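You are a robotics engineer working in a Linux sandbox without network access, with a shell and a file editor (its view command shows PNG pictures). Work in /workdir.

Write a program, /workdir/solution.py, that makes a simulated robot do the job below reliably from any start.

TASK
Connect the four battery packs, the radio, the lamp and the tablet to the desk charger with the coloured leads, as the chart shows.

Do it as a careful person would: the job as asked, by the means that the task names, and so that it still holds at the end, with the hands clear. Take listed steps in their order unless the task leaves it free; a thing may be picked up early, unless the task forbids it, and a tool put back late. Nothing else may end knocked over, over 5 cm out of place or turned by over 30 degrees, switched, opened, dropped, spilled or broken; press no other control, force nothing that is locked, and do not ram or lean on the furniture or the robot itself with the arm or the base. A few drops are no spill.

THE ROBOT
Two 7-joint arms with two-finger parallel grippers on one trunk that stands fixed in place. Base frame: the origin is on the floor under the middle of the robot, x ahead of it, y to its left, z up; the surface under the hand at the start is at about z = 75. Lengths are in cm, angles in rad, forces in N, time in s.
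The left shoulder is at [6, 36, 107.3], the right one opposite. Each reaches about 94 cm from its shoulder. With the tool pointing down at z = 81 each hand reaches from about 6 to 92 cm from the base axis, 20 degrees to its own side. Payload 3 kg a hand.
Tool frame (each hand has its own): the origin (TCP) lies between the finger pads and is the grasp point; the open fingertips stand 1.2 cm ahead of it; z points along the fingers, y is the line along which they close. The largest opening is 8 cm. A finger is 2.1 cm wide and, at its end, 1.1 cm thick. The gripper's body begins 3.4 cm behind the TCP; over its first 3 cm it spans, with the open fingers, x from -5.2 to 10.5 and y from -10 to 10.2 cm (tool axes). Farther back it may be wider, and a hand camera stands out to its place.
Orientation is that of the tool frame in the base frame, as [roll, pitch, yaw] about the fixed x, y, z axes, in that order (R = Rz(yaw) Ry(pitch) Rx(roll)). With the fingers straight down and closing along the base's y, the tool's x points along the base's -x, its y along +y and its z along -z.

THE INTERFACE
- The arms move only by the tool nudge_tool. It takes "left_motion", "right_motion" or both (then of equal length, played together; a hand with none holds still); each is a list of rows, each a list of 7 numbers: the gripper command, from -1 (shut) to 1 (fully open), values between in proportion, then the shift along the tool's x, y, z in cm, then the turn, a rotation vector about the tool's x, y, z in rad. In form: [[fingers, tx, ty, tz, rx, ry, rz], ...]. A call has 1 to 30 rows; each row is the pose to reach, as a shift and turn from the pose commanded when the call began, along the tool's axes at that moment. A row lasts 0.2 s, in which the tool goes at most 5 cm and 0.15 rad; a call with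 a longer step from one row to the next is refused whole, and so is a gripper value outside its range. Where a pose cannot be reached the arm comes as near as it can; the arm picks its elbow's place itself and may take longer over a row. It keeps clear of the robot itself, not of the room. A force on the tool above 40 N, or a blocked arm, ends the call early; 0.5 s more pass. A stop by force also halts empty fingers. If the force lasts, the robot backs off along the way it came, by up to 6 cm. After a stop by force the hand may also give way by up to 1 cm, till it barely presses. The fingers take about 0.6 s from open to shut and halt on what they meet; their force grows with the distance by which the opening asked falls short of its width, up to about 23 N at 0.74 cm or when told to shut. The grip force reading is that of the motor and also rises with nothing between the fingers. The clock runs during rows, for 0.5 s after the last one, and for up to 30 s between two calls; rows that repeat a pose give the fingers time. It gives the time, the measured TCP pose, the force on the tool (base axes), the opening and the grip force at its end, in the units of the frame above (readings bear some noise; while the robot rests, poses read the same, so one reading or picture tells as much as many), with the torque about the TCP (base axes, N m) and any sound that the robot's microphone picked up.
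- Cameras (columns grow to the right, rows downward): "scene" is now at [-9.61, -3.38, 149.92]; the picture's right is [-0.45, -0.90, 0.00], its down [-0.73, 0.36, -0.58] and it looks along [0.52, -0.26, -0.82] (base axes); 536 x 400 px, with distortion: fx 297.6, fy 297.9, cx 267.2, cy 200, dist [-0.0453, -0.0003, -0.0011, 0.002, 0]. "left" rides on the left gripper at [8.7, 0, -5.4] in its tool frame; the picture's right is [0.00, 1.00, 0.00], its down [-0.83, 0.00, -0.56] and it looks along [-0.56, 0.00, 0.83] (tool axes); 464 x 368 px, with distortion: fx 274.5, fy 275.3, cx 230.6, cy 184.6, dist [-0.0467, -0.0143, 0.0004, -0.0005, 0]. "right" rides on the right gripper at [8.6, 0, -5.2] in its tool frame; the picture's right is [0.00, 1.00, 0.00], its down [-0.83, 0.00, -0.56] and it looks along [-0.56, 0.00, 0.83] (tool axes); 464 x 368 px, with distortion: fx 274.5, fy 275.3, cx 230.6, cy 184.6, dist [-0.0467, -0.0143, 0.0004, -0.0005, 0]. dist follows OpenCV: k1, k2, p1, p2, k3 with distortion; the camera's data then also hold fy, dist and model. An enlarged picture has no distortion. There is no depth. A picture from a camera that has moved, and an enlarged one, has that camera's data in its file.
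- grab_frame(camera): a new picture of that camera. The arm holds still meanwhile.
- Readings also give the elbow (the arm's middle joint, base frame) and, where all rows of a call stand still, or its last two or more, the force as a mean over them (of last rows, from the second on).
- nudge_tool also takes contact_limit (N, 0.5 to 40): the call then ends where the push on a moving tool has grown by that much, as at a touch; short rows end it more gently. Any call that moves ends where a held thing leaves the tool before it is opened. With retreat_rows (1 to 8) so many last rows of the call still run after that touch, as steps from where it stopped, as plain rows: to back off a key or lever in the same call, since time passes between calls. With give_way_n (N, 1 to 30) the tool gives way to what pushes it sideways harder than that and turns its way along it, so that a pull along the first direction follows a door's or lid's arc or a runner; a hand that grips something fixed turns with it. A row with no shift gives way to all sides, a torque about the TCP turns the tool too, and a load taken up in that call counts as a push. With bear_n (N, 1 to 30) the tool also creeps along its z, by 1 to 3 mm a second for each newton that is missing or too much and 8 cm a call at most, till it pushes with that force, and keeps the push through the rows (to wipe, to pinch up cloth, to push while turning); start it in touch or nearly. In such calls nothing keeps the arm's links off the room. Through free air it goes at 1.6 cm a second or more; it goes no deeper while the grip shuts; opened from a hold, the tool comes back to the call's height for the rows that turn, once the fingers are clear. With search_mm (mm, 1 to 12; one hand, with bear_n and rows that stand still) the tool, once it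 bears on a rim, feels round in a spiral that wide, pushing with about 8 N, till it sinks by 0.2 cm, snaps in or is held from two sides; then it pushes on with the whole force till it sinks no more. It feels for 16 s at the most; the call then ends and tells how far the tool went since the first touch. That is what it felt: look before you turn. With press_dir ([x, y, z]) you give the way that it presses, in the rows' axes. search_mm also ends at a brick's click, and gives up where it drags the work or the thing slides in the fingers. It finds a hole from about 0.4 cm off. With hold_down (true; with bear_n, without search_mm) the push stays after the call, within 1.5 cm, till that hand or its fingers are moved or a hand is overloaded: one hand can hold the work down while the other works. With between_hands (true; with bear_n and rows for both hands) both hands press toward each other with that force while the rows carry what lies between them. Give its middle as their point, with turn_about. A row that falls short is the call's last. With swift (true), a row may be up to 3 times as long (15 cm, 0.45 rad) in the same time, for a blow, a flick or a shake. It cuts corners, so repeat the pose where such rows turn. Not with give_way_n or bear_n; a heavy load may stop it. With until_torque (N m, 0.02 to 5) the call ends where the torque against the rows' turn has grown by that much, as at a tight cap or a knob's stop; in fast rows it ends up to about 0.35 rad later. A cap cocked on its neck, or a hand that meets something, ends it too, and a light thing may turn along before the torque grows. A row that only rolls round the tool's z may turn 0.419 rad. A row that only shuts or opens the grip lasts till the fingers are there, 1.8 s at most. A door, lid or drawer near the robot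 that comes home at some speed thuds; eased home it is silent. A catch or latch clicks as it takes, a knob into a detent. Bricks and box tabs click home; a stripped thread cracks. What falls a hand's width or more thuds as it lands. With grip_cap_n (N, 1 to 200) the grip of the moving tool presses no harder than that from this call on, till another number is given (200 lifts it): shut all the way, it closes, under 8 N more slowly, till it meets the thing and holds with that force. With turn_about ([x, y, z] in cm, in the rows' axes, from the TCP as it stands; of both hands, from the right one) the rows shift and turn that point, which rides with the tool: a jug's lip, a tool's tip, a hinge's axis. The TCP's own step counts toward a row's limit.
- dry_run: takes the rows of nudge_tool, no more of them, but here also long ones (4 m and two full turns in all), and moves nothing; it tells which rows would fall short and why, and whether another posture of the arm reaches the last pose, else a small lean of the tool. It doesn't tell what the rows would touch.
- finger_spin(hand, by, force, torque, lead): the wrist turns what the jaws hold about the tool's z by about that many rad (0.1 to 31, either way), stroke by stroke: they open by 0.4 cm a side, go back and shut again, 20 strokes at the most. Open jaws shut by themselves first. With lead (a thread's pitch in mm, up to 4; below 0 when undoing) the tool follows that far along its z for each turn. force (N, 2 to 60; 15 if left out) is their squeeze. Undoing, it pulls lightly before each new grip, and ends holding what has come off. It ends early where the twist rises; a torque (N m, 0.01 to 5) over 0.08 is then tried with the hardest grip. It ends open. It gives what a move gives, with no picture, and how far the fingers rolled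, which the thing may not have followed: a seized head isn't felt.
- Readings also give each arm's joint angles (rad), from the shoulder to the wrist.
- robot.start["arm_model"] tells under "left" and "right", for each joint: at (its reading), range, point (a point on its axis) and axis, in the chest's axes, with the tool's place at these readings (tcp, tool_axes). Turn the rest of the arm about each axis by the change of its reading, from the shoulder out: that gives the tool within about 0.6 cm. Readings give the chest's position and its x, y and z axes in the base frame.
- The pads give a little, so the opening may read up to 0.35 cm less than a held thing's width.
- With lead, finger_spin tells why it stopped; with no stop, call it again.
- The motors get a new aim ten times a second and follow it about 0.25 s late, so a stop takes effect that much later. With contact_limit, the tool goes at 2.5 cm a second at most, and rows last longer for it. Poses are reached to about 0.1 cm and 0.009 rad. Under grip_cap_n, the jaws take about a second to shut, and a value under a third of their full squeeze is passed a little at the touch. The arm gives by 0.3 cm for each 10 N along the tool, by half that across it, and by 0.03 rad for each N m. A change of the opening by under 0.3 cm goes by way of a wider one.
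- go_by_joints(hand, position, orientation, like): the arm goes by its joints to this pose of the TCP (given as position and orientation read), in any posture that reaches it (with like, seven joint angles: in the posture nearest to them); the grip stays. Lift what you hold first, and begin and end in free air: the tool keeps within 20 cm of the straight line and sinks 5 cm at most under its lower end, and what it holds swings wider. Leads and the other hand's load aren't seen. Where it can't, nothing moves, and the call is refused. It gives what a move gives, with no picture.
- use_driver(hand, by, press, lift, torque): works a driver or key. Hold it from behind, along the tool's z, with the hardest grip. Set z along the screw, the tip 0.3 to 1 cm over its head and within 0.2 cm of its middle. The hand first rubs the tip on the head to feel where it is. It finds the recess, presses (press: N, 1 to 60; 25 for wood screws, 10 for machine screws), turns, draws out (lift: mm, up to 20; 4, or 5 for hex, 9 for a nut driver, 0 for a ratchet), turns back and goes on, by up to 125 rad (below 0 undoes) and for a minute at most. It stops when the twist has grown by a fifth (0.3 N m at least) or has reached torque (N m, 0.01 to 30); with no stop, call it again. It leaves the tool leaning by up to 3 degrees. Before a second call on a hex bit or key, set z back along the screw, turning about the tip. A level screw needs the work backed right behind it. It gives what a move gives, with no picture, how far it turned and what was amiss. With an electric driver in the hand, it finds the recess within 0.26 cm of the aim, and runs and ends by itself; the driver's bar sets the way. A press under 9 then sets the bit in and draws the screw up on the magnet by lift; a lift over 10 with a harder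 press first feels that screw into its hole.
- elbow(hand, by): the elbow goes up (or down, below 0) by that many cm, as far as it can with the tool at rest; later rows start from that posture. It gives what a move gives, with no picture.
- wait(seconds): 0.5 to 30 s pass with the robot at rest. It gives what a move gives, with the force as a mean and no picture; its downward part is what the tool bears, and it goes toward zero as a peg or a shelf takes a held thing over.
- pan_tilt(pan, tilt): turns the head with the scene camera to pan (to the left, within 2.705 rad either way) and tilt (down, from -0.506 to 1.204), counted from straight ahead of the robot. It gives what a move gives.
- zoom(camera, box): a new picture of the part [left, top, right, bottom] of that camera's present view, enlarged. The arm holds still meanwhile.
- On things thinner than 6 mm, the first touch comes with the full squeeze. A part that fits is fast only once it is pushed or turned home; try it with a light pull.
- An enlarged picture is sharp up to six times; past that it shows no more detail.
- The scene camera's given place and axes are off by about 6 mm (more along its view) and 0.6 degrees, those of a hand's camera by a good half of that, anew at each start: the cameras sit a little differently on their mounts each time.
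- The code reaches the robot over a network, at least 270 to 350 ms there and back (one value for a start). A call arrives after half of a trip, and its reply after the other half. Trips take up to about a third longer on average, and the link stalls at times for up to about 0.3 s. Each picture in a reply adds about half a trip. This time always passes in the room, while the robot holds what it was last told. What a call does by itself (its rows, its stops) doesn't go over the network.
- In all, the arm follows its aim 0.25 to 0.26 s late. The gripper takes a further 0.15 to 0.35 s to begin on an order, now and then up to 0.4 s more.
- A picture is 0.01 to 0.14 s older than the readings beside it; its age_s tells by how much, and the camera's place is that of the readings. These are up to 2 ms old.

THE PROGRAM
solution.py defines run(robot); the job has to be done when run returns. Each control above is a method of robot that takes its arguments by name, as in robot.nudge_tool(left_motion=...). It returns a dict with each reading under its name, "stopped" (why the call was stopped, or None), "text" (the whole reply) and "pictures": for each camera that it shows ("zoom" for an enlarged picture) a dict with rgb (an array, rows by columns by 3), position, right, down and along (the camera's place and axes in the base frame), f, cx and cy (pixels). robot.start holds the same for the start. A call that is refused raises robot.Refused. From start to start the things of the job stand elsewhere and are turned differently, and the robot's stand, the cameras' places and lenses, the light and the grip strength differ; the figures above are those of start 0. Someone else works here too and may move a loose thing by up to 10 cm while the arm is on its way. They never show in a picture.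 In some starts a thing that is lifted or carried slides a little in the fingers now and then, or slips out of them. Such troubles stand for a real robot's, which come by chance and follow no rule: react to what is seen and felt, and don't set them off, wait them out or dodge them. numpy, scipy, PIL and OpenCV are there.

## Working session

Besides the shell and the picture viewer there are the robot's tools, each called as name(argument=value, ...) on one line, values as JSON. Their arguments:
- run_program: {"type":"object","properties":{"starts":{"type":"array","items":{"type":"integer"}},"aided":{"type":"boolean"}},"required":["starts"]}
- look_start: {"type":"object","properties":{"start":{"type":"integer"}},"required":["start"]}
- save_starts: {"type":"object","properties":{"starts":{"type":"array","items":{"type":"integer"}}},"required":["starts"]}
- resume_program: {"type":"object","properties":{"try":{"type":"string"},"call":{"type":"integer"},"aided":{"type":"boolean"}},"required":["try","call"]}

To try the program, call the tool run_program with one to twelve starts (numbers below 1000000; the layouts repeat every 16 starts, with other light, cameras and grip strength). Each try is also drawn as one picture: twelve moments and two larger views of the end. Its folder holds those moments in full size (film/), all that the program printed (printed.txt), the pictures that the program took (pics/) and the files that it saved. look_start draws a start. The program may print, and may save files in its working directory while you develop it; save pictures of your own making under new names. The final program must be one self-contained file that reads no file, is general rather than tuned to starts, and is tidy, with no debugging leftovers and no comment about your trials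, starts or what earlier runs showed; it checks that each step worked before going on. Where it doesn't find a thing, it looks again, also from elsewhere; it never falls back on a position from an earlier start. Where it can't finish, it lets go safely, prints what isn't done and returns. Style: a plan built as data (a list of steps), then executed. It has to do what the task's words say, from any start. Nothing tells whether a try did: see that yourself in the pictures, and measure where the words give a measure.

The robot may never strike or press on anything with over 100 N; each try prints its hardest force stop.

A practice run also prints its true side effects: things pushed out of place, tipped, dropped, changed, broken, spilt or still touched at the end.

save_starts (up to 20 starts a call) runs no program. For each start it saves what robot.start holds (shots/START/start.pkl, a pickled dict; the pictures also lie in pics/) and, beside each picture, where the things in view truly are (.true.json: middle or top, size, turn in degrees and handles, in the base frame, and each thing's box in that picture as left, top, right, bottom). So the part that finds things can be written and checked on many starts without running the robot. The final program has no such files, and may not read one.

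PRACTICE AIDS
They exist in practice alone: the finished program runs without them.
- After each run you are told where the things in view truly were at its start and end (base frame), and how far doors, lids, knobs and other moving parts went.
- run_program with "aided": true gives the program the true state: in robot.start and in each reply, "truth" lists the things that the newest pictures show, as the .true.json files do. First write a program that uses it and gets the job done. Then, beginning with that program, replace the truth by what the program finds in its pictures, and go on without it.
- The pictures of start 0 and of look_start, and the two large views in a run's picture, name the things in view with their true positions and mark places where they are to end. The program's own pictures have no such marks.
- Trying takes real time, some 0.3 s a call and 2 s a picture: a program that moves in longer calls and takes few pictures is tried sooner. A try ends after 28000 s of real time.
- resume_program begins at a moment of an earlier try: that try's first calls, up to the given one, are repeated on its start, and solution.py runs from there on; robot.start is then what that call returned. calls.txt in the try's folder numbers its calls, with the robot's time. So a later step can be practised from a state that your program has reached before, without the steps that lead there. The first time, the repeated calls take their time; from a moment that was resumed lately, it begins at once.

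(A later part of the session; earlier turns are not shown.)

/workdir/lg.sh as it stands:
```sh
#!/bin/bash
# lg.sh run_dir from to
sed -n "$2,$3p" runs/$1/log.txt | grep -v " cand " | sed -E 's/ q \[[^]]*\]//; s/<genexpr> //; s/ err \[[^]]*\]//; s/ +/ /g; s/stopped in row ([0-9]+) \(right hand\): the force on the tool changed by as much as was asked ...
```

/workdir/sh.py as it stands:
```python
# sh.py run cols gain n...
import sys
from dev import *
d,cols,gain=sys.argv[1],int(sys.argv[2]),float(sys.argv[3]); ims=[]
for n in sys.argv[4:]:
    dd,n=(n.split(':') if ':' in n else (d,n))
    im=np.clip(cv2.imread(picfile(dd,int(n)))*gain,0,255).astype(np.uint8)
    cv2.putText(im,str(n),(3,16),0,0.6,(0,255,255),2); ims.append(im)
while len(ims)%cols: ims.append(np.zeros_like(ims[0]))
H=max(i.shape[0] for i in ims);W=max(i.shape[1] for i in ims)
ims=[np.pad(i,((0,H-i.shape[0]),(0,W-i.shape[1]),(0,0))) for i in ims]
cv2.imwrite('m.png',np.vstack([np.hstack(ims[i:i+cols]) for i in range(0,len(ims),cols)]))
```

```bash
cd /workdir && python st.py 023 && for s in 17 19 20 24 27 31; do echo "== $s"; grep -nE "^(STEP|TROUBLE|GAVE|DONE|ORDER|END|ABORT)|pop|leant|blocked" runs/023_start$s/log.txt | grep -v ENDS | cut -c1-110 | awk '{printf "%s | ", $0} END {print ""}' | sed 's/STEP deliver/>/g; s/misses //g; s/TROUBLE/T/g'; done
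```

```text
023_start28 291 pack 3 fail 0.82 [-0.84  0.02 -0.26] [-0.32  0.01 -0.66]
023_start28 304 pack 3 fail 0.9 [-0.83  0.02 -0.15] [-0.33 -0.   -0.72]
023_start29 252 port 1 fail 0.45 [-0.34  0.02 -0.1 ] [-0.16  0.01 -0.1 ]
round Counter({'snap': 89, 'search': 8, 'fail': 3})
    snap patch [0.33 0.77 0.96] mean [ 0.02  0.01 -0.15  0.02  0.01 -0.15] sd [0.1  0.04 0.08 0.1  0.04 0.08]
    search patch [0.3  0.53 0.67] mean [-0.88  0.06 -0.03  0.01  0.01 -0.36] sd [0.1  0.04 0.09 0.07 0.05 0.23]
flat Counter({'snap': 32, 'search': 4})
    snap patch [0.29 0.6  0.7 ] mean [ 0.03  0.02 -0.1   0.03  0.02 -0.1 ] sd [0.08 0.03 0.05 0.08 0.03 0.05]
    search patch [0.27 0.36 0.5 ] mean [-0.76  0.11 -0.03  0.02  0.01 -0.18] sd [0.17 0.06 0.07 0.06 0.02 0.18]
small Counter({'snap': 26, 'search': 9})
    snap patch [0.31 0.44 0.5 ] mean [ 0.01  0.   -0.11  0.01  0.   -0.11] sd [0.05 0.04 0.04 0.05 0.04 0.04]
    search patch [0.35 0.37 0.47] mean [-0.44 -0.04 -0.04 -0.03  0.02 -0.11] sd [0.24 0.1  0.09 0.08 0.03 0.05]
{"the plug lies out of the hand's reach": 22, "the fingers don't hold it alone": 32, 'the plug needs a better grip': 36, 'the lead or the hand caught on something': 10, "the plug isn't seen between the fingers": 1, 'something is under the fingers': 9, "the arm can't get there clear of the wall and of itself": 39, "in drag the arm can't get there clear of the wall and of itself": 18, "in drag its cable is out of the hand's reach": 14, 'the plug slipped out': 2, "in drag the fingers don't hold it alone": 2, 'in drag something is under the fingers': 4, "the plug didn't snap in": 1}
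== 17
168:ORDER ('black', 'blue', 'red', 'yellow', 'green', 'purple', 'orange') {('black', 'red'): 2.5, ('blue', 're | 170:> pack 2 black 0 | 220:DONE pack 2 | 223:> port 1 black 0 | 233:T the plug lies out of the hand's reach | 266:> port 1 black 1 | 294:DONE port 1 | 297:STEP put_down pack 4 yellow 0 | 327:> port 2 blue 0 | 360:DONE port 2 | 363:> pack 1 blue 0 | 392:DONE pack 1 | 395:> port 4 red 0 | 420:T the fingers don't hold it alone | 421:> port 4 red 1 | 449:T the plug needs a better grip | 454:> port 4 red 0 | 486:DONE port 4 | 489:> pack 3 red 0 | 511:T the lead or the hand caught on something | 516:> pack 3 red 0 | 533:T the lead or the hand caught on something | 538:> pack 3 red 0 | 539:    606s reach [44.29 -5.12 91.7 ] [-0.    0.   -0.25] err [-0.05  0.06 -0.05] F [-0.1, 0.1, -0.8] w 7.98  | 557:T the fingers don't hold it alone | 558:> pack 3 red 1 | 585:T the plug needs a better grip | 590:> pack 3 red 0 | 615:T the plug needs a better grip | 620:> pack 3 red 0 | 653:DONE pack 3 | 656:> pack 4 yellow 0 | 687:DONE pack 4 | 690:> port 3 yellow 0 | 723:DONE port 3 | 726:> port C green 0 | 760:DONE port C | 763:> tablet green 0 | 796:DONE tablet | 799:> port B purple 0 | 829:DONE port B | 832:> radio purple 0 | 862:DONE radio | 865:> lamp orange 0 | 898:DONE lamp | 901:> port A orange 0 | 922:    1153s reach [ 43.58 -26.96  83.15] [-0.  -0.  -0.1] err [0.1  0.03 0.12] F [-0.6, -0.6, -0.9] w 1.49 q | 925:T the plug isn't seen between the fingers | 930:> port A orange 0 | 959:DONE port A | 1021:ORDER ('green', 'blue') {} | 1023:> tablet green 0 | 1043:T the lead or the hand caught on something | 1051:> tablet green 0 | 1053:    1309s reach [ 45.75 -54.64  91.8 ] [-0.   -0.   -0.25] err [-0.07 -0.11  0.05] F [-0.7, 0.6, 0.0] w 7 | 1082:DONE tablet | 1085:> port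 2 blue 0 | 1103:T something is under the fingers | 1104:> port 2 blue 1 | 1130:T the plug needs a better grip | 1139:> port 2 blue 0 | 1164:T the plug needs a better grip | 1169:> port 2 blue 0 | 1194:T the fingers don't hold it alone | 1195:> port 2 blue 1 | 1224:DONE port 2 | 1324:ORDER ('orange',) {} | 1326:> lamp orange 0 | 1334:T the plug lies out of the hand's reach | 1370:> lamp orange 1 | 1385:T the arm can't get there clear of the wall and of itself | 1404:T in drag the arm can't get there clear of the wall and of itself | 1405:> lamp orange 2 | 1415:T the arm can't get there clear of the wall and of itself | 1416:> lamp orange 3 | 1425:T the arm can't get there clear of the wall and of itself | 1444:T in drag the arm can't get there clear of the wall and of itself | 1445:> lamp orange 4 | 1455:T the arm can't get there clear of the wall and of itself | 1456:> lamp orange 5 | 1465:T the arm can't get there clear of the wall and of itself | 1491:T in drag the arm can't get there clear of the wall and of itself | 1492:GAVE UP Step(action=<function Worker.plug_in at 0x7f78f0235120>, socket='lamp') the arm can't get there c | 1521:END ['lamp'] | 
== 19
171:ORDER ('yellow', 'black', 'blue', 'orange', 'red', 'purple', 'green') {('yellow', 'black'): 10.0, ('yellow | 173:STEP put_down pack 2 black 0 | 197:> pack 4 yellow 0 | 227:DONE pack 4 | 230:> port 3 yellow 0 | 260:DONE port 3 | 263:> pack 2 black 0 | 279:T something is under the fingers | 280:> pack 2 black 1 | 297:T something is under the fingers | 331:> pack 2 black 2 | 354:T the plug needs a better grip | 359:> pack 2 black 0 | 389:DONE pack 2 | 392:> port 1 black 0 | 426:DONE port 1 | 429:> port 2 blue 0 | 459:DONE port 2 | 462:> pack 1 blue 0 | 490:DONE pack 1 | 493:> lamp orange 0 | 530:DONE lamp | 533:> port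 A orange 0 | 562:DONE port A | 565:> port 4 red 0 | 596:DONE port 4 | 599:> pack 3 red 0 | 622:T the lead or the hand caught on something | 627:> pack 3 red 0 | 661:DONE pack 3 | 664:> port B purple 0 | 698:DONE port B | 701:> radio purple 0 | 731:DONE radio | 734:> port C green 0 | 759:T the fingers don't hold it alone | 760:> port C green 1 | 770:T the plug lies out of the hand's reach | 782:T in drag its cable is out of the hand's reach | 783:> port C green 2 | 813:DONE port C | 816:> tablet green 0 | 848:T the lead or the hand caught on something | 853:> tablet green 0 | 854:    1055s reach [ 46.21 -35.95  83.  ] [ 0.   0.  -0.1] err [-0.04  0.03  0.01] F [0.4, 1.0, -0.8] w 7.94  | 876:T the plug needs a better grip | 881:> tablet green 0 | 904:T the plug needs a better grip | 909:> tablet green 0 | 926:T the fingers don't hold it alone | 927:> tablet green 1 | 950:T the plug needs a better grip | 955:> tablet green 0 | 985:DONE tablet | 1045:ORDER ('orange',) {} | 1047:> lamp orange 0 | 1070:T the plug slipped out | 1073:> lamp orange 0 | 1099:T the fingers don't hold it alone | 1100:> lamp orange 1 | 1120:T the fingers don't hold it alone | 1137:> lamp orange 2 | 1165:T the plug needs a better grip | 1177:> lamp orange 0 | 1206:T the arm can't get there clear of the wall and of itself | 1215:> lamp orange 0 | 1241:T the arm can't get there clear of the wall and of itself | 1246:GAVE UP Step(action=<function Worker.plug_in at 0x7f0438005120>, socket='lamp') the arm can't get there c | 1247:> port A orange 0 | 1311:GAVE UP Step(action=<function Worker.plug_in at 0x7f0438005120>, socket='port A') its plug wasn't found | 1354:ORDER ('orange',) {} | 1356:> port A orange 0 | 1420:GAVE UP Step(action=<function Worker.plug_in at 0x7f0438005120>, socket='port A') its plug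 wasn't found | 1421:> lamp orange 0 | 1441:T the fingers don't hold it alone | 1442:> lamp orange 1 | 1462:T the fingers don't hold it alone | 1514:> lamp orange 2 | 1558:T the arm can't get there clear of the wall and of itself | 1567:> lamp orange 0 | 1594:T the arm can't get there clear of the wall and of itself | 1599:> lamp orange 0 | 1627:T the fingers don't hold it alone | 1628:> lamp orange 1 | 1650:T the fingers don't hold it alone | 1688:GAVE UP Step(action=<function Worker.plug_in at 0x7f0438005120>, socket='lamp') the fingers don't hold it | 1719:END ['port A', 'lamp'] | 
== 20
147:ORDER ('black', 'red', 'yellow', 'blue', 'orange', 'green', 'purple') {('black', 'red'): 0.9, ('black', 'y | 149:> port 1 black 0 | 178:DONE port 1 | 181:> pack 2 black 0 | 202:T the fingers don't hold it alone | 203:> pack 2 black 1 | 223:T the fingers don't hold it alone | 258:> pack 2 black 2 | 278:T the fingers don't hold it alone | 279:> pack 2 black 3 | 299:T the fingers don't hold it alone | 333:> pack 2 black 4 | 362:DONE pack 2 | 365:> port 4 red 0 | 396:DONE port 4 | 399:> pack 3 red 0 | 429:DONE pack 3 | 432:> pack 4 yellow 0 | 466:DONE pack 4 | 469:> port 3 yellow 0 | 498:DONE port 3 | 501:> port 2 blue 0 | 532:DONE port 2 | 535:> pack 1 blue 0 | 567:DONE pack 1 | 570:> lamp orange 0 | 603:DONE lamp | 606:> port A orange 0 | 635:DONE port A | 638:> port C green 0 | 668:DONE port C | 671:> tablet green 0 | 704:DONE tablet | 707:> port B purple 0 | 717:T the plug lies out of the hand's reach | 720:T in drag its cable is out of the hand's reach | 721:> port B purple 1 | 730:T the plug lies out of the hand's reach | 733:T in drag its cable is out of the hand's reach | 734:> port B purple 2 | 743:T the plug lies out of the hand's reach | 746:T in drag its cable is out of the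 hand's reach | 747:> port B purple 3 | 756:T the plug lies out of the hand's reach | 759:T in drag its cable is out of the hand's reach | 760:> port B purple 4 | 769:T the plug lies out of the hand's reach | 772:T in drag its cable is out of the hand's reach | 773:> port B purple 5 | 782:T the plug lies out of the hand's reach | 785:T in drag its cable is out of the hand's reach | 786:GAVE UP Step(action=<function Worker.plug_in at 0x7f125928d120>, socket='port B') its cable is out of the  | 787:> radio purple 0 | 808:T the lead or the hand caught on something | 809:    923s reach [ 55.85 -60.58  79.01] [-0.   -0.    0.45] err [ 0.05 -0.04 -0.09] F [-0.6, -0.3, 0.2] w 1. | 813:> radio purple 0 | 846:DONE radio | 896:ORDER ('purple', 'green') {('purple', 'green'): 5.9} | 898:> port B purple 0 | 914:T something is under the fingers | 915:> port B purple 1 | 931:T something is under the fingers | 944:T in drag the fingers don't hold it alone | 945:> port B purple 2 | 979:DONE port B | 982:> tablet green 0 | 996:T the plug lies out of the hand's reach | 1029:> tablet green 1 | 1055:    1193s reach [ 58.56 -50.43  82.99] [-0.  -0.  -0.1] err [ 0.06 -0.03 -0.07] F [0.8, 0.2, 0.3] w 1.17  | 1060:T the plug needs a better grip | 1065:> tablet green 0 | 1092:T the plug needs a better grip | 1097:> tablet green 0 | 1121:T the plug needs a better grip | 1126:> tablet green 0 | 1149:T the fingers don't hold it alone | 1150:> tablet green 1 | 1170:    1358s reach [ 58.46 -63.16  82.94] [-0.   -0.01 -0.1 ] err [-0.04 -0.02 -0.12] F [0.3, 0.9, -0.5] w 1 | 1174:T the plug needs a better grip | 1179:GAVE UP Step(action=<function Worker.plug_in at 0x7f125928d120>, socket='tablet') the plug needs a better | 1241:ORDER ('orange', 'green') {('orange', 'green'): 6.0} | 1243:> lamp orange 0 |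 1264:T the fingers don't hold it alone | 1265:> lamp orange 1 | 1285:T the fingers don't hold it alone | 1303:T in drag something is under the fingers | 1304:> lamp orange 2 | 1329:T the fingers don't hold it alone | 1330:> lamp orange 3 | 1350:T the fingers don't hold it alone | 1368:T in drag something is under the fingers | 1369:> lamp orange 4 | 1395:T the fingers don't hold it alone | 1396:> lamp orange 5 | 1413:T something is under the fingers | 1431:T in drag something is under the fingers | 1432:GAVE UP Step(action=<function Worker.plug_in at 0x7f125928d120>, socket='lamp') something is under the fi | 1433:> port A orange 0 | 1443:T the plug lies out of the hand's reach | 1469:    1616s close_on [ 65.54 -33.96  76.53] [ 0.49 -0.    0.3 ] err [ 0.08  0.01 -0.01] F [0.1, -0.1, 0.8]  | 1477:> port A orange 1 | 1506:DONE port A | 1509:> tablet green 0 | 1533:T the plug needs a better grip | 1538:> tablet green 0 | 1566:DONE tablet | 1600:END ['port B', 'lamp'] | 
== 24
161:ORDER ('yellow', 'red', 'black', 'green', 'blue', 'purple', 'orange') {('yellow', 'red'): 1.4, ('yellow',  | 163:> pack 4 yellow 0 | 193:DONE pack 4 | 196:> port 3 yellow 0 | 225:DONE port 3 | 228:> pack 3 red 0 | 259:DONE pack 3 | 262:> port 4 red 0 | 290:DONE port 4 | 293:> port 1 black 0 | 320:T the plug needs a better grip | 325:> port 1 black 0 | 367:DONE port 1 | 370:> pack 2 black 0 | 424:DONE pack 2 | 427:> port C green 0 | 458:DONE port C | 461:> tablet green 0 | 493:DONE tablet | 496:> port 2 blue 0 | 526:DONE port 2 | 529:> pack 1 blue 0 | 563:DONE pack 1 | 566:> port B purple 0 | 597:DONE port B | 600:> radio purple 0 | 632:DONE radio | 635:> lamp orange 0 | 661:T the plug needs a better grip | 672:> lamp orange 0 | 673:    853s reach [ 54.6  -37.46  82.96] [-0.  -0.  -0.1] err [ 0.   -0.02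 -0.03] F [0.6, 0.1, -0.8] w 8.02 q | 707:DONE lamp | 710:> port A orange 0 | 738:DONE port A | 781:ORDER ('green',) {} | 783:> port C green 0 | 800:    1010s reach [ 58.44 -14.58  82.99] [ 0.   0.  -0.1] err [ 0.01  0.07 -0.  ] F [-0.3, 0.1, 0.5] w 1.49  | 812:DONE port C | 860:ORDER ('purple',) {} | 862:> port B purple 0 | 871:T the plug lies out of the hand's reach | 874:T in drag its cable is out of the hand's reach | 875:> port B purple 1 | 884:T the plug lies out of the hand's reach | 887:T in drag its cable is out of the hand's reach | 888:> port B purple 2 | 897:T the plug lies out of the hand's reach | 900:T in drag its cable is out of the hand's reach | 901:> port B purple 3 | 910:T the plug lies out of the hand's reach | 913:T in drag its cable is out of the hand's reach | 914:> port B purple 4 | 923:T the plug lies out of the hand's reach | 926:T in drag its cable is out of the hand's reach | 927:> port B purple 5 | 936:T the plug lies out of the hand's reach | 939:T in drag its cable is out of the hand's reach | 940:GAVE UP Step(action=<function Worker.plug_in at 0x7fab5cbb9120>, socket='port B') its cable is out of the  | 965:END ['port B'] | 
== 27
153:ORDER ('black', 'red', 'yellow', 'blue', 'green', 'orange', 'purple') {('black', 'yellow'): 8.0, ('red', ' | 155:STEP put_down pack 4 yellow 0 | 183:> port 1 black 0 | 223:DONE port 1 | 226:> pack 2 black 0 | 256:DONE pack 2 | 259:> port 4 red 0 | 290:DONE port 4 | 293:> pack 3 red 0 | 322:DONE pack 3 | 325:> pack 4 yellow 0 | 355:DONE pack 4 | 358:> port 3 yellow 0 | 388:DONE port 3 | 391:> port 2 blue 0 | 422:DONE port 2 | 425:> pack 1 blue 0 | 453:DONE pack 1 | 456:> port C green 0 | 487:DONE port C | 490:> tablet green 0 | 492:T the arm can't get there clear of the wall and of itself | 493:> tablet green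 1 | 495:T the arm can't get there clear of the wall and of itself | 497:T in drag the arm can't get there clear of the wall and of itself | 498:> tablet green 2 | 500:T the arm can't get there clear of the wall and of itself | 501:> tablet green 3 | 503:T the arm can't get there clear of the wall and of itself | 505:T in drag the arm can't get there clear of the wall and of itself | 506:> tablet green 4 | 508:T the arm can't get there clear of the wall and of itself | 509:> tablet green 5 | 511:T the arm can't get there clear of the wall and of itself | 513:T in drag the arm can't get there clear of the wall and of itself | 514:GAVE UP Step(action=<function Worker.plug_in at 0x7fd2df635120>, socket='tablet') the arm can't get there  | 515:> lamp orange 0 | 517:T the arm can't get there clear of the wall and of itself | 518:> lamp orange 1 | 520:T the arm can't get there clear of the wall and of itself | 522:T in drag the arm can't get there clear of the wall and of itself | 523:> lamp orange 2 | 525:T the arm can't get there clear of the wall and of itself | 526:> lamp orange 3 | 528:T the arm can't get there clear of the wall and of itself | 530:T in drag the arm can't get there clear of the wall and of itself | 531:> lamp orange 4 | 533:T the arm can't get there clear of the wall and of itself | 534:> lamp orange 5 | 536:T the arm can't get there clear of the wall and of itself | 538:T in drag the arm can't get there clear of the wall and of itself | 539:GAVE UP Step(action=<function Worker.plug_in at 0x7fd2df635120>, socket='lamp') the arm can't get there cl | 540:> port A orange 0 | 542:T the arm can't get there clear of the wall and of itself | 543:> port A orange 1 | 545:T the arm can't get there clear of the wall and of itself | 547:T in drag the arm can't get there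 clear of the wall and of itself | 548:> port A orange 2 | 550:T the arm can't get there clear of the wall and of itself | 551:> port A orange 3 | 553:T the arm can't get there clear of the wall and of itself | 555:T in drag the arm can't get there clear of the wall and of itself | 556:> port A orange 4 | 558:T the arm can't get there clear of the wall and of itself | 559:> port A orange 5 | 561:T the arm can't get there clear of the wall and of itself | 563:T in drag the arm can't get there clear of the wall and of itself | 564:GAVE UP Step(action=<function Worker.plug_in at 0x7fd2df635120>, socket='port A') the arm can't get there  | 565:> port B purple 0 | 567:T the arm can't get there clear of the wall and of itself | 568:> port B purple 1 | 570:T the arm can't get there clear of the wall and of itself | 572:T in drag the arm can't get there clear of the wall and of itself | 573:> port B purple 2 | 575:T the arm can't get there clear of the wall and of itself | 576:> port B purple 3 | 578:T the arm can't get there clear of the wall and of itself | 580:T in drag the arm can't get there clear of the wall and of itself | 581:> port B purple 4 | 583:T the arm can't get there clear of the wall and of itself | 584:> port B purple 5 | 586:T the arm can't get there clear of the wall and of itself | 588:T in drag the arm can't get there clear of the wall and of itself | 589:GAVE UP Step(action=<function Worker.plug_in at 0x7fd2df635120>, socket='port B') the arm can't get there  | 590:> radio purple 0 | 592:T the arm can't get there clear of the wall and of itself | 593:> radio purple 1 | 595:T the arm can't get there clear of the wall and of itself | 597:T in drag the arm can't get there clear of the wall and of itself | 598:> radio purple 2 | 600:T the arm can't get there clear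 of the wall and of itself | 601:> radio purple 3 | 603:T the arm can't get there clear of the wall and of itself | 605:T in drag the arm can't get there clear of the wall and of itself | 606:> radio purple 4 | 608:T the arm can't get there clear of the wall and of itself | 609:> radio purple 5 | 611:T the arm can't get there clear of the wall and of itself | 613:T in drag the arm can't get there clear of the wall and of itself | 614:GAVE UP Step(action=<function Worker.plug_in at 0x7fd2df635120>, socket='radio') the arm can't get there c | 616:GAVE UP Step(action=<function Worker.inspect at 0x7fd2df635260>, socket=None) the arm can't get there clea | 
== 31
152:ORDER ('black', 'red', 'yellow', 'blue', 'orange', 'green', 'purple') {('black', 'red'): 0.7, ('black', 'y | 154:STEP put_down port 3 yellow 0 | 177:> port 1 black 0 | 197:T the fingers don't hold it alone | 198:> port 1 black 1 | 224:T the plug needs a better grip | 234:> port 1 black 0 | 263:T the plug needs a better grip | 268:> port 1 black 0 | 300:DONE port 1 | 303:> pack 2 black 0 | 333:DONE pack 2 | 336:STEP put_down pack 4 yellow 0 | 360:> port 4 red 0 | 395:DONE port 4 | 398:> pack 3 red 0 | 422:T the lead or the hand caught on something | 426:    489s let_go [ 61.91 -10.45  79.07] [-0.12  0.02  0.55] err [-0.    0.1  -0.02] F [0.2, 0.1, -0.3] w 1. | 427:> pack 3 red 0 | 437:T the plug lies out of the hand's reach | 470:> pack 3 red 1 | 501:DONE pack 3 | 504:> pack 4 yellow 0 | 534:DONE pack 4 | 537:> port 3 yellow 0 | 567:DONE port 3 | 570:> port 2 blue 0 | 600:DONE port 2 | 603:> pack 1 blue 0 | 630:DONE pack 1 | 633:> port A orange 0 | 663:DONE port A | 666:> lamp orange 0 | 696:DONE lamp | 699:> port C green 0 | 730:DONE port C | 733:> tablet green 0 | 769:DONE tablet | 772:> radio purple 0 | 805:DONE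 radio | 808:> port B purple 0 | 836:DONE port B | 865:END [] | 
```

```bash
cd /workdir && grep -c pop runs/023_start*/log.txt; for a in "17 500 542" "17 903 929" "17 1030 1054"; do set -- $a; echo "=== $a"; ./lg.sh 023_start$1 $2 $3 200; done
```

```text
runs/023_start17/log.txt:3
runs/023_start19/log.txt:1
runs/023_start20/log.txt:4
runs/023_start22/log.txt:0
runs/023_start23/log.txt:0
runs/023_start24/log.txt:2
runs/023_start25/log.txt:0
runs/023_start26/log.txt:0
runs/023_start27/log.txt:0
runs/023_start28/log.txt:0
runs/023_start29/log.txt:0
runs/023_start31/log.txt:1
=== 17 500 542
 PIC 42 look
 second look red round [45.94 -11.49 75.45] ypr [0.38 -0.03 -0.08] m0.74 red round [45.97 -11.49 75.38] ypr [0.38 -0.01 -0.12] m0.75
 grasp red round [45.94 -11.49 75.45] ypr [0.38 -0.03 -0.08] m0.74 ([0.0, 0.0, 0.08, 2.3, 0.45, 1.2, 0.0], 4.05)
 539s close_on [43.88 -12.3 78.48] [0.38 0.08 -0.] F [0.0, -0.5, 0.2] w 2.33 
 542s close_on [43.8 -12.21 76.98] [0.38 0.08 -0.] F [1.4, -0.5, 1.0] w 2.3 
 touch off [0.04 0.01 0.01]
 544s close_on [43.8 -12.23 76.92] [0.38 0.08 -0.] F [0.0, 0.6, 1.8] w 1.45 
 546s close_on [43.78 -12.21 77.02] [0.38 0.08 -0.] F [-0.2, 0.1, 3.7] w 1.05 
 548s pick [43.78 -12.21 78.79] [0.38 0.08 -0.] F [-0.3, -0.2, 0.2] w 1.04 
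 552s reach [43.58 -12.23 83.02] [0. 0. -0.1] F [4.1, -1.0, -2.3] w 1.04 
 555s reach [43.66 -8.45 82.96] [-0.01 0.01 -0.1] F [1.6, -2.2, -0.6] w 1.04 TOUCH 5 
TROUBLE the lead or the hand caught on something
 559s reach [47.17 -9.51 78.77] [0.01 -0. -0.] F [-0.5, -0.7, 0.4] w 1.04 
 562s put_down [47.12 -9.49 76.98] [0. -0. -0.] F [-0.3, -0.5, 0.8] w 1.04 TOUCH 8 
 564s let_go [47.12 -9.48 76.98] [0. -0. -0.] F [-0.3, -0.4, 0.4] w 1.9 
 566s let_go [47.1 -9.47 79.19] [0. -0. -0.] F [-0.2, 0.2, 0.3] w 1.9 
STEP deliver pack 3 red misses 0
 569s reach [50.47 -9.64 91.69] [-0. -0. -0.24] F [-0.1, 0.0, 0.2] w 7.97 
 PIC 43 look
 found {'pack 3': red round [49.76 -8.58 75.55] ypr [0.48 -0.01 -0.] m0.89}
 grasp red round [49.76 -8.58 75.55] ypr [0.48 -0.01 -0.] m0.89 ([0.0, 0.48, 0.0, 1.85, 0.0, 1.2, 0.0], 0.12)
 573s reach [48.12 -9.44 81.14] [0.48 -0. 0.49] F [0.5, 0.3, -0.2] w 2.33 
 PIC 44 look
 second look red round [49.75 -8.57 75.5] ypr [0.47 0.03 -0.02] m0.87 red round [49.74 -8.59 75.46] ypr [0.46 0.1 -0.03] m0.87
 grasp red round [49.75 -8.57 75.5] ypr [0.47 0.03 -0.02] m0.87 ([0.0, 0.48, 0.0, 1.85, 0.0, 1.2, 0.3], 0.51)
 576s close_on [47.99 -9.17 78.17] [0.47 -0. 0.49] F [-0.4, 0.1, 0.9] w 2.33 
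 579s close_on [48.02 -9.19 76.71] [0.47 -0. 0.49] F [1.1, -0.4, -0.2] w 2.34 
 touch off [0.05 -0.05 0.03]
 582s close_on [48.02 -9.19 76.61] [0.47 -0. 0.49] F [0.0, -0.1, 0.4] w 0.99 
 583s pick [47.95 -9.16 78.49] [0.47 -0. 0.49] F [0.5, -0.1, -0.3] w 0.99 
 588s reach [43.48 -9.22 83.05] [0. -0. -0.09] F [0.8, -0.8, -1.9] w 0.99 
 592s reach [43.55 -4.14 83.] [0.01 0. -0.09] F [2.3, -2.9, -0.9] w 0.99 TOUCH 6 
TROUBLE the lead or the hand caught on something
 594s reach [42.03 -5.22 83.02] [0.01 -0.01 0.01] F [4.8, -3.5, -0.6] w 0.99 TOUCH 4 
 599s put_down [42. -5.18 77.29] [-0. -0. 0.02] F [1.3, -1.2, 0.0] w 0.99 TOUCH 22
 602s let_go [41.99 -5.2 77.31] [0. -0. 0.02] F [0.9, -0.6, -0.3] w 1.59 
 603s let_go [41.91 -5.17 79.44] [0. -0. 0.02] F [0.6, -0.3, 0.6] w 1.68 
STEP deliver pack 3 red misses 0
 606s reach [44.29 -5.12 91.7] [-0. 0. -0.25] F [-0.1, 0.1, -0.8] w 7.98 ['heard: pop']
 PIC 45 look
=== 17 903 929
 1124s reach [45.96 -45.43 91.79] [-0. 0. -0.24] F [0.8, 0.5, -0.4] w 7.99 
 PIC 78 look
 found {'port A': orange flat [45.23 -44.65 75.54] ypr [0.22 0.01 0.05] m0.92}
 grasp orange flat [45.23 -44.65 75.54] ypr [0.22 0.01 0.05] m0.92 ([0.0, 0.48, 0.08, 1.85, 0.0, 1.2, 0.0], 0.72)
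 1129s reach [43.45 -44.86 81.38] [0.22 0.08 0.48] F [0.2, 0.0, -0.5] w 2.86 
 PIC 79 look
 second look orange flat [45.24 -44.64 75.48] ypr [0.23 0.01 0.06] m0.92 orange flat [45.25 -44.64 75.47] ypr [0.23 -0.01 0.1] m0.92
 grasp orange flat [45.24 -44.64 75.48] ypr [0.23 0.01 0.06] m0.92 ([0.0, 0.35, 0.08, 1.85, 0.0, 1.2, 0.3], 0.67)
 1132s close_on [43.43 -44.62 78.27] [0.22 0.08 0.36] F [0.1, -0.7, 0.2] w 2.86 
 1135s close_on [43.47 -44.6 76.87] [0.22 0.08 0.36] F [0.2, -0.1, 0.3] w 2.86 
 touch off [0.13 0.06 0.04]
 1136s close_on [43.47 -44.6 76.87] [0.22 0.08 0.36] F [-1.3, 1.0, 0.0] w 1.87 
 1138s close_on [43.46 -44.6 76.9] [0.22 0.08 0.36] F [0.4, 0.0, 2.1] w 1.49 
 1140s pick [43.43 -44.58 78.55] [0.22 0.08 0.36] F [-0.6, 0.1, -0.3] w 1.49 
 1144s reach [43.44 -44.66 83.02] [-0. -0. -0.1] F [0.2, 0.5, 0.4] w 1.49 
 1153s reach [43.58 -26.96 83.15] [-0. -0. -0.1] F [-0.6, -0.6, -0.9] w 1.49 ['heard: pop']
 PIC 80 look
 held orange flat [44.5 -26.95 81.09] ypr [0. 0.46 0.] m0.00 -> orange flat [44.52 -26.93 80.96] ypr [-0.01 0.5 -0.] m0.49 by [0.08 0.02 -0.11]
TROUBLE the plug isn't seen between the fingers
 1158s reach [43.37 -26.92 79.02] [-0.01 -0. 0.36] F [0.0, -0.2, -1.0] w 1.49 
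 1160s put_down [43.37 -26.99 77.18] [-0.01 0. 0.36] F [0.1, 0.1, 0.5] w 1.49 TOUCH 8 
 1162s let_go [43.37 -26.98 77.18] [-0.01 -0. 0.36] F [0.9, 0.1, -0.3] w 2.4 
 1164s let_go [42.65 -26.99 79.25] [-0.01 0. 0.36] F [-0.6, -0.9, 0.6] w 2.4 
=== 17 1030 1054
 grasp green small [47.74 -50.57 75.5] ypr [-0.46 0.01 -0.] m0.96 ([0.0, 0.55, 0.0, 2.05, 0.0, 1.2, 0.3], 2.93)
 swing 0 0.85 [46.04 -49.39 81.2]
 1272s reach [46. -49.37 81.19] [-0.46 0. 0.55] F [0.1, 0.4, -0.1] w 2.53 
 PIC 97 look
 second look green small [47.75 -50.58 75.45] ypr [-0.46 0.02 -0.01] m0.94 green small [47.75 -50.58 75.43] ypr [-0.46 0.03 -0.02] m0.94
 grasp green small [47.75 -50.58 75.45] ypr [-0.46 0.02 -0.01] m0.94 ([0.0, 0.55, 0.0, 2.05, 0.0, 1.2, 0.3], 2.93)
 1275s close_on [46.02 -49.39 78.16] [-0.47 0. 0.55] F [0.0, 1.1, -0.2] w 2.53 
 1278s close_on [46.08 -49.39 76.75] [-0.47 0. 0.55] F [0.4, -0.4, 0.7] w 2.53 
 touch off [0.03 0. 0.05]
 1280s close_on [46.08 -49.39 76.76] [-0.47 0. 0.55] F [0.7, -0.4, 0.3] w 1.18 
 1282s pick [46.07 -49.38 78.45] [-0.47 0. 0.55] F [-0.8, 0.3, -0.5] w 1.18 
 1286s reach [43.49 -49.47 83.03] [-0.01 -0. -0.1] F [2.7, -0.3, -0.6] w 1.18 
 1290s reach [43.52 -54.64 82.96] [-0.01 -0.01 -0.1] F [3.4, 1.4, -1.0] w 1.19 TOUCH 6 
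TROUBLE the lead or the hand caught on something
 swing 1 1.01 [42.78 -54.53 79.07]
 1292s reach [43.48 -54.64 83.01] [-0. -0.01 -0.1] F [3.8, 1.7, -1.5] w 1.19 
 1293s put_down [43.56 -54.59 82.98] [-0.01 -0. -0.1] F [1.7, 0.7, -0.7] w 1.19 
 1297s reach [42.72 -54.54 79.04] [0. 0.01 0.45] F [0.7, 0.7, 0.5] w 1.18 
 1300s put_down [42.81 -54.53 76.97] [0. 0. 0.45] F [0.7, 1.0, -0.5] w 1.18 TOUCH 9 
 1302s let_go [42.81 -54.53 76.97] [0. 0.01 0.45] F [-0.5, -0.1, 0.0] w 2.1 
 1304s let_go [42.06 -54.41 78.98] [0. 0. 0.45] F [6.2, 1.6, 0.5] w 2.12 
STEP deliver tablet green misses 0
 1306s reach [41.94 -54.57 83.] [-0.01 0. -0.1] F [6.8, -0.8, -0.8] w 7.98 
 1309s reach [45.75 -54.64 91.8] [-0. -0. -0.25] F [-0.7, 0.6, 0.0] w 7.98 ['heard: pop']
 PIC 98 look
```

```bash
cd /workdir && python sh.py 023_start17 3 1.3 43 44 45 78 79 80 96 97 98
```

```text
(no output)
```

View /workdir/m.png

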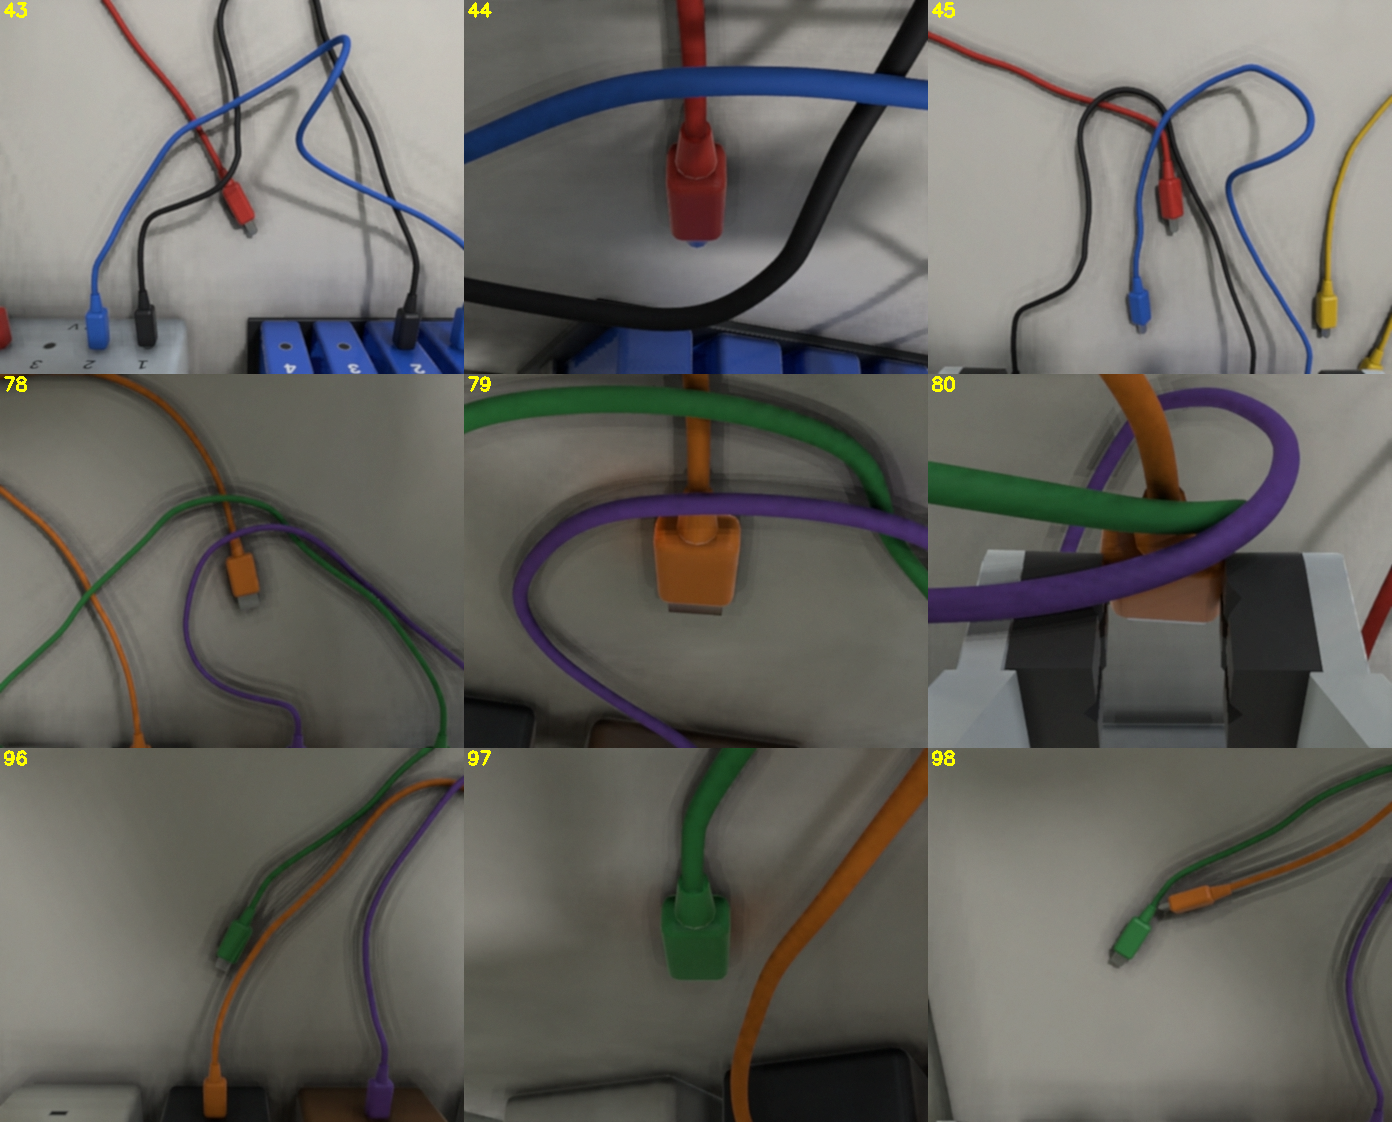

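```bash
cd /workdir && for a in "19 834 855" "20 797 810" "20 1044 1056" "20 1164 1171" "20 1462 1470" "24 650 674" "24 791 801" "31 413 427"; do set -- $a; echo "=== $a"; ./lg.sh 023_start$1 $2 $3 170 | grep -v "touch off"; done
```

```text
=== 19 834 855
 1015s hover [50.59 -23.42 91.71] [0. -0. -0.25] F [0.3, 0.2, 0.1] w 2.51 
 1016s hover [50.57 -23.39 91.79] [0. 0. -0.25] F [0.1, -0.1, 0.8] w 2.51 
 1019s reach [47.46 -23.74 81.25] [0.37 -0. 0.55] F [0.0, -0.5, 0.7] w 2.51 
 PIC 73 look
 second look green small [49.41 -23.01 75.43] ypr [0.37 0.02 0.] m0.93 green small [49.41 -23.01 75.43] ypr [0.37 0.02 -0.] m0.93
 grasp green small [49.41 -23.01 75.43] ypr [0.37 0.02 0.] m0.93 ([0.0, 0.55, 0.0, 2.05, 0.0, 1.2, 0.0], 1.26)
 1022s close_on [47.52 -23.79 78.22] [0.37 -0. 0.55] F [-0.6, 0.1, -0.9] w 2.51 
 1025s close_on [47.51 -23.63 76.76] [0.37 -0. 0.55] F [-0.2, -0.9, -0.2] w 2.51 
 1026s settle [47.52 -23.76 76.58] [0.37 -0. 0.56] F [-0.4, -0.3, 0.4] w 2.51 
 1029s close_on [47.52 -23.75 76.6] [0.37 0.01 0.55] F [-0.3, -0.4, -0.1] w 1.22 
 1030s pick [47.44 -23.75 78.37] [0.37 0.01 0.55] F [-0.9, 0.2, 0.3] w 1.22 
 1035s reach [47.51 -23.77 82.92] [0.01 0.01 -0.1] F [1.2, 0.4, 0.1] w 1.22 
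 1042s reach [48.22 -36.11 83.] [0. 0.01 -0.09] F [1.1, 1.4, -1.6] w 1.22 TOUCH 10
TROUBLE the lead or the hand caught on something
 1046s reach [46.93 -35.86 79.05] [-0.01 -0. 0.45] F [1.8, 0.3, 0.1] w 1.22 
 1048s put_down [47.2 -35.98 76.78] [-0.01 -0. 0.45] F [1.5, 0.2, 0.6] w 1.22 TOUCH 9 
 1051s let_go [47.23 -35.95 76.8] [-0. -0. 0.45] F [1.7, 0.6, 1.5] w 2.0 
 1052s let_go [46.39 -35.91 78.72] [-0. -0.01 0.45] F [9.0, 3.0, 0.4] w 2.0 
STEP deliver tablet green misses 0
 1055s reach [46.21 -35.95 83.] [0. 0. -0.1] F [0.4, 1.0, -0.8] w 7.94 ['heard: pop, pop']
 1058s reach [50.2 -36.07 91.79] [0. 0. -0.25] F [0.4, 0.6, 0.0] w 7.94 
=== 20 797 810
 PIC 76 look
 second look purple small [62.09 -60.53 75.45] ypr [-0.96 0.01 0.03] m0.92 purple small [62.09 -60.54 75.43] ypr [-0.96 0.02 0.03] m0.92
 grasp purple small [62.09 -60.53 75.45] ypr [-0.96 0.01 0.03] m0.92 ([-0.3, 0.48, -0.15, 1.0, 0.0, 1.2, 0.0], 5.88)
 905s close_on [61.17 -59.78 78.67] [-1.26 -0.16 0.48] F [-0.6, 0.0, 0.3] w 3.14 
 908s close_on [61.24 -59.77 77.15] [-1.26 -0.16 0.48] F [1.1, 0.6, 0.2] w 3.14 
 909s close_on [61.23 -59.8 77.11] [-1.26 -0.16 0.48] F [-0.5, -0.3, 3.5] w 1.6 
 911s close_on [61.23 -59.8 77.06] [-1.26 -0.16 0.48] F [0.3, 0.4, 2.2] w 1.12 
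 913s pick [61.24 -59.76 78.79] [-1.26 -0.16 0.48] F [-0.6, 1.3, -0.2] w 1.12 
 grasp purple flat [63.87 -58.11 75.48] ypr [-0.58 0. 0.] m0.00 None
 919s reach [58.85 -59.81 83.09] [-0.1 0.01 -0.05] F [0.6, -0.6, -1.2] w 1.12 TOUCH 19
TROUBLE the lead or the hand caught on something
 923s reach [55.85 -60.58 79.01] [-0. -0. 0.45] F [-0.6, -0.3, 0.2] w 1.12 ['heard: pop']
 926s put_down [55.78 -60.57 77.05] [-0. -0. 0.45] F [-0.6, -0.7, 0.2] w 1.12 TOUCH 9 
=== 20 1044 1056
 grasp green small [63.95 -51.44 75.5] ypr [-0.44 0. 0.02] m0.94 ([0.0, 0.0, 0.0, 1.85, 0.45, 1.2, 0.3], 5.0)
 1177s reach [62.45 -50.31 81.26] [-0.43 -0. -0.] F [0.1, -0.8, 0.4] w 2.54 
 PIC 104 look
 second look green small [63.95 -51.43 75.53] ypr [-0.42 0.09 0.05] m0.92 green small [63.91 -51.41 75.46] ypr [-0.41 0.23 0.05] m0.94
 grasp green small [63.95 -51.43 75.53] ypr [-0.42 0.09 0.05] m0.92 ([0.0, 0.0, 0.0, 1.85, 0.45, 1.2, 0.3], 4.97)
 1180s close_on [62.45 -50.33 78.18] [-0.42 0. -0.] F [0.0, -0.5, -0.6] w 2.54 
 1183s close_on [62.46 -50.33 76.74] [-0.42 0. -0.] F [-0.6, 0.2, -0.8] w 2.54 
 1185s settle [62.36 -50.43 76.8] [-0.42 0. -0.] F [-0.2, -0.6, -0.2] w 2.54 
 1187s close_on [62.35 -50.43 76.8] [-0.42 0. -0.] F [-0.2, -0.5, 0.4] w 1.17 
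 1189s pick [62.31 -50.46 78.55] [-0.42 0. -0.] F [-0.7, -0.7, -0.8] w 1.17 
 1193s reach [58.56 -50.43 82.99] [-0. -0. -0.1] F [0.8, 0.2, 0.3] w 1.17 ['heard: pop']
 1200s reach [58.57 -63.08 83.] [0. -0. -0.1] F [1.2, 3.0, -0.4] w 1.17 
=== 20 1164 1171
 1344s close_on [54.07 -58.84 78.3] [-0.2 0. 0.] F [0.2, -1.0, -0.1] w 2.51 
 1346s close_on [54.12 -58.85 76.88] [-0.2 0. 0.] F [-1.0, 0.3, 2.1] w 2.51 
 1348s settle [54.09 -58.87 76.78] [-0.21 -0.01 0.] F [0.6, 0.1, 1.3] w 2.51 
 1350s close_on [54.08 -58.86 76.77] [-0.2 -0.01 0.] F [0.8, 0.1, 1.7] w 1.16 
 1352s pick [54.05 -58.9 78.56] [-0.2 -0.01 0.] F [0.2, 1.4, 0.0] w 1.16 
 1358s reach [58.46 -63.16 82.94] [-0. -0.01 -0.1] F [0.3, 0.9, -0.5] w 1.16 ['heard: pop']
 PIC 116 look
=== 20 1462 1470
 grasp orange cable [59.35 -46.45 75.26] ypr [1.15 0. 0.] m0.00 None
 grasp orange cable [58.83 -50.12 75.26] ypr [-1.55 0. 0.] m0.00 None
 grasp orange cable [59.21 -51.09 75.26] ypr [-1.4 0. 0.] m0.00 None
 grasp orange cable [59.5 -52.05 75.26] ypr [-1.35 0. 0.] m0.00 ([0.2, 0.3, 0.0, 1.4, 0.0, 1.2, 0.3], 8.94)
 drag 4.1 [65.46 -33.97 76.61] -> [58.5 -31.04 75.06] -0.35 1.1
 1610s reach [65.62 -33.9 81.07] [0.49 -0. 0.3] F [-0.3, -0.2, -0.5] w 2.82 
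 1612s close_on [65.65 -33.92 78.16] [0.5 0.01 0.3] F [2.6, 2.1, 5.4] w 2.82 
 1616s close_on [65.54 -33.96 76.53] [0.49 -0. 0.3] F [0.1, -0.1, 0.8] w 2.82 TOUCH 10['heard: pop']
=== 24 650 674
 816s close_on [56.34 -31.18 76.96] [-0.29 0.07 0.49] F [0.0, 0.5, 1.3] w 2.48 TOUCH 9 
 818s close_on [56.4 -31.22 76.91] [-0.3 0.07 0.49] F [0.1, -0.6, -0.2] w 1.48 
 820s close_on [56.39 -31.21 76.88] [-0.3 0.07 0.49] F [-1.1, -0.1, 0.3] w 1.17 
 821s pick [56.35 -31.23 78.67] [-0.3 0.07 0.49] F [-0.5, -0.5, -0.3] w 1.17 
 grasp orange flat [58.69 -23.74 75.46] ypr [0.05 0. 0.] m0.00 ([0.0, 0.0, 0.0, 1.85, 0.45, 1.2, 0.0], 1.26)
 826s reach [56.37 -31.28 82.96] [-0.01 -0. -0.1] F [1.7, 1.0, -1.0] w 1.17 
 830s reach [58.48 -36.3 83.02] [-0.01 -0. -0.1] F [0.5, 0.4, 0.0] w 1.17 
 PIC 62 look
 held orange small [58.44 -36.3 81.29] ypr [-0. 0.58 0.] m0.00 -> orange small [58.44 -36.3 81.27] ypr [-0. 0.63 0.] m0.91 by [0.01 -0. -0.01]
 patch 0.38 lean None
TROUBLE the plug needs a better grip
 swing 4 1.33 [54.73 -37.61 79.03]
 832s reach [58.48 -36.29 83.02] [-0.01 -0. -0.1] F [1.0, 0.1, -0.3] w 1.17 
 834s put_down [58.42 -36.32 83.03] [-0. -0. -0.1] F [0.2, 0.6, -0.9] w 1.17 
 835s put_down [58.41 -36.27 83.03] [0. 0. -0.1] F [-0.4, -0.3, -0.1] w 1.17 
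 836s put_down [58.42 -36.29 83.01] [0. 0. -0.1] F [0.5, 0.3, -0.6] w 1.17 
 838s put_down [58.43 -36.33 82.94] [0. -0. -0.1] F [-0.3, 0.9, -0.5] w 1.17 
 840s reach [55.39 -37.37 83.08] [0. 0. 0.39] F [2.4, 1.1, -1.6] w 1.17 TOUCH 7 
 846s put_down [55.44 -37.44 76.95] [0. 0. 0.39] F [1.9, 0.7, 0.1] w 1.17 TOUCH 23
 848s let_go [55.46 -37.43 76.96] [0. 0. 0.39] F [1.2, 0.1, 1.0] w 2.08 
 850s let_go [54.76 -37.41 78.98] [0. 0. 0.4] F [5.3, 1.3, -0.1] w 2.09 
STEP deliver lamp orange misses 0
 853s reach [54.6 -37.46 82.96] [-0. -0. -0.1] F [0.6, 0.1, -0.8] w 8.02 ['heard: pop']
 855s reach [57.45 -37.49 91.72] [0. 0. -0.25] F [-0.3, -0.5, 0.1] w 8.02 
=== 24 791 801
 PIC 80 look
 second look green flat [66.98 -13.59 75.43] ypr [0.7 0.07 -0.03] m0.93 green flat [66.97 -13.6 75.4] ypr [0.7 0.11 -0.04] m0.94
 grasp green flat [66.98 -13.59 75.43] ypr [0.7 0.07 -0.03] m0.93 ([-0.15, 0.35, 0.08, 1.85, 0.0, 1.2, 0.0], 2.39)
 995s close_on [65.54 -14.53 78.41] [0.55 0.08 0.35] F [0.2, -0.4, 1.7] w 3.17 
 998s close_on [65.56 -14.65 76.99] [0.55 0.08 0.35] F [0.5, 0.8, 2.6] w 3.17 TOUCH 10
 1000s close_on [65.57 -14.63 76.94] [0.55 0.08 0.36] F [0.0, -0.4, 1.0] w 1.87 
 1002s close_on [65.57 -14.64 76.99] [0.55 0.08 0.36] F [0.4, 0.0, 2.1] w 1.47 
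 1004s pick [65.31 -14.66 78.61] [0.55 0.08 0.36] F [0.7, -0.6, -0.4] w 1.47 
 1010s reach [58.44 -14.58 82.99] [0. 0. -0.1] F [-0.3, 0.1, 0.5] w 1.49 ['heard: pop']
 1012s reach [58.45 -17.87 83.02] [0. 0. -0.1] F [1.4, 0.4, -0.2] w 1.49 
=== 31 413 427
 471s close_on [64.01 -11.58 76.89] [-0.14 -0.01 0.56] F [0.6, -0.3, 0.5] w 6.5 
 472s settle [63.91 -11.52 76.75] [-0.14 -0. 0.55] F [-0.2, 0.1, 0.1] w 6.5 
 474s close_on [63.9 -11.47 76.77] [-0.14 0. 0.55] F [-1.2, 1.1, 1.3] w 4.92 TOUCH 1 
 475s close_on [63.85 -11.21 76.75] [-0.14 0. 0.55] F [0.2, 3.3, -0.2] w 3.36 TOUCH 1 
 476s close_on [63.75 -10.83 76.75] [-0.13 0.01 0.55] F [0.5, 7.7, -0.4] w 1.89 TOUCH 1 
 479s close_on [63.51 -10.82 76.7] [-0.13 0.01 0.55] F [-6.5, 5.7, 0.0] w 0.98 
 480s pick [63.38 -10.68 76.71] [-0.12 0.01 0.55] F [-1.7, 3.2, -1.1] w 0.98 TOUCH 3 
 482s reach [63.29 -10.69 76.91] [-0.12 0.01 0.55] F [-3.6, 3.0, -2.7] w 0.98 TOUCH 1 
TROUBLE the lead or the hand caught on something
 483s reach [63.05 -10.65 77.67] [-0.12 0.02 0.54] F [-3.7, 0.6, -1.6] w 0.97 TOUCH 2 
 485s put_down [63.04 -10.72 77.21] [-0.12 0.02 0.55] F [-1.0, 0.1, -1.6] w 0.97 TOUCH 4 
 487s let_go [62.99 -10.7 77.2] [-0.12 0.02 0.55] F [-3.0, -0.7, -0.2] w 1.9 
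 489s let_go [61.91 -10.45 79.07] [-0.12 0.02 0.55] F [0.2, 0.1, -0.3] w 1.9 ['heard: pop']
STEP deliver pack 3 red misses 0
```

```bash
cd /workdir && grep -n "PIC" runs/023_start24/log.txt | sed -n '60,66p' | tr '\n' ' '; python sh.py 023_start19 4 1.3 72 73 74 023_start20:75 023_start20:76 023_start20:103 023_start20:104 023_start20:115 023_start24:60 023_start24:61 023_start24:62 023_start24:79 023_start24:80 023_start31:$(sed -n 1,412p runs/023_start31/log.txt | grep PIC | tail -2 | head -1 | awk '{print $2}') 023_start31:$(sed -n 1,412p runs/023_start31/log.txt | grep PIC | tail -1 | awk '{print $2}')  023_start31:$(sed -n 1,432p runs/023_start31/log.txt | grep PIC | tail -1 | awk '{print $2}'); python -c "
import cv2;i=cv2.imread('m.png');cv2.imwrite('m.png',cv2.resize(i,None,fx=.8,fy=.8,interpolation=cv2.INTER_AREA))"
```

```text
624:    PIC 59 look 638:    PIC 60 look 646:    PIC 61 look 658:    PIC 62 look 675:    PIC 63 look 687:    PIC 64 look 699:    PIC 65 look 
```

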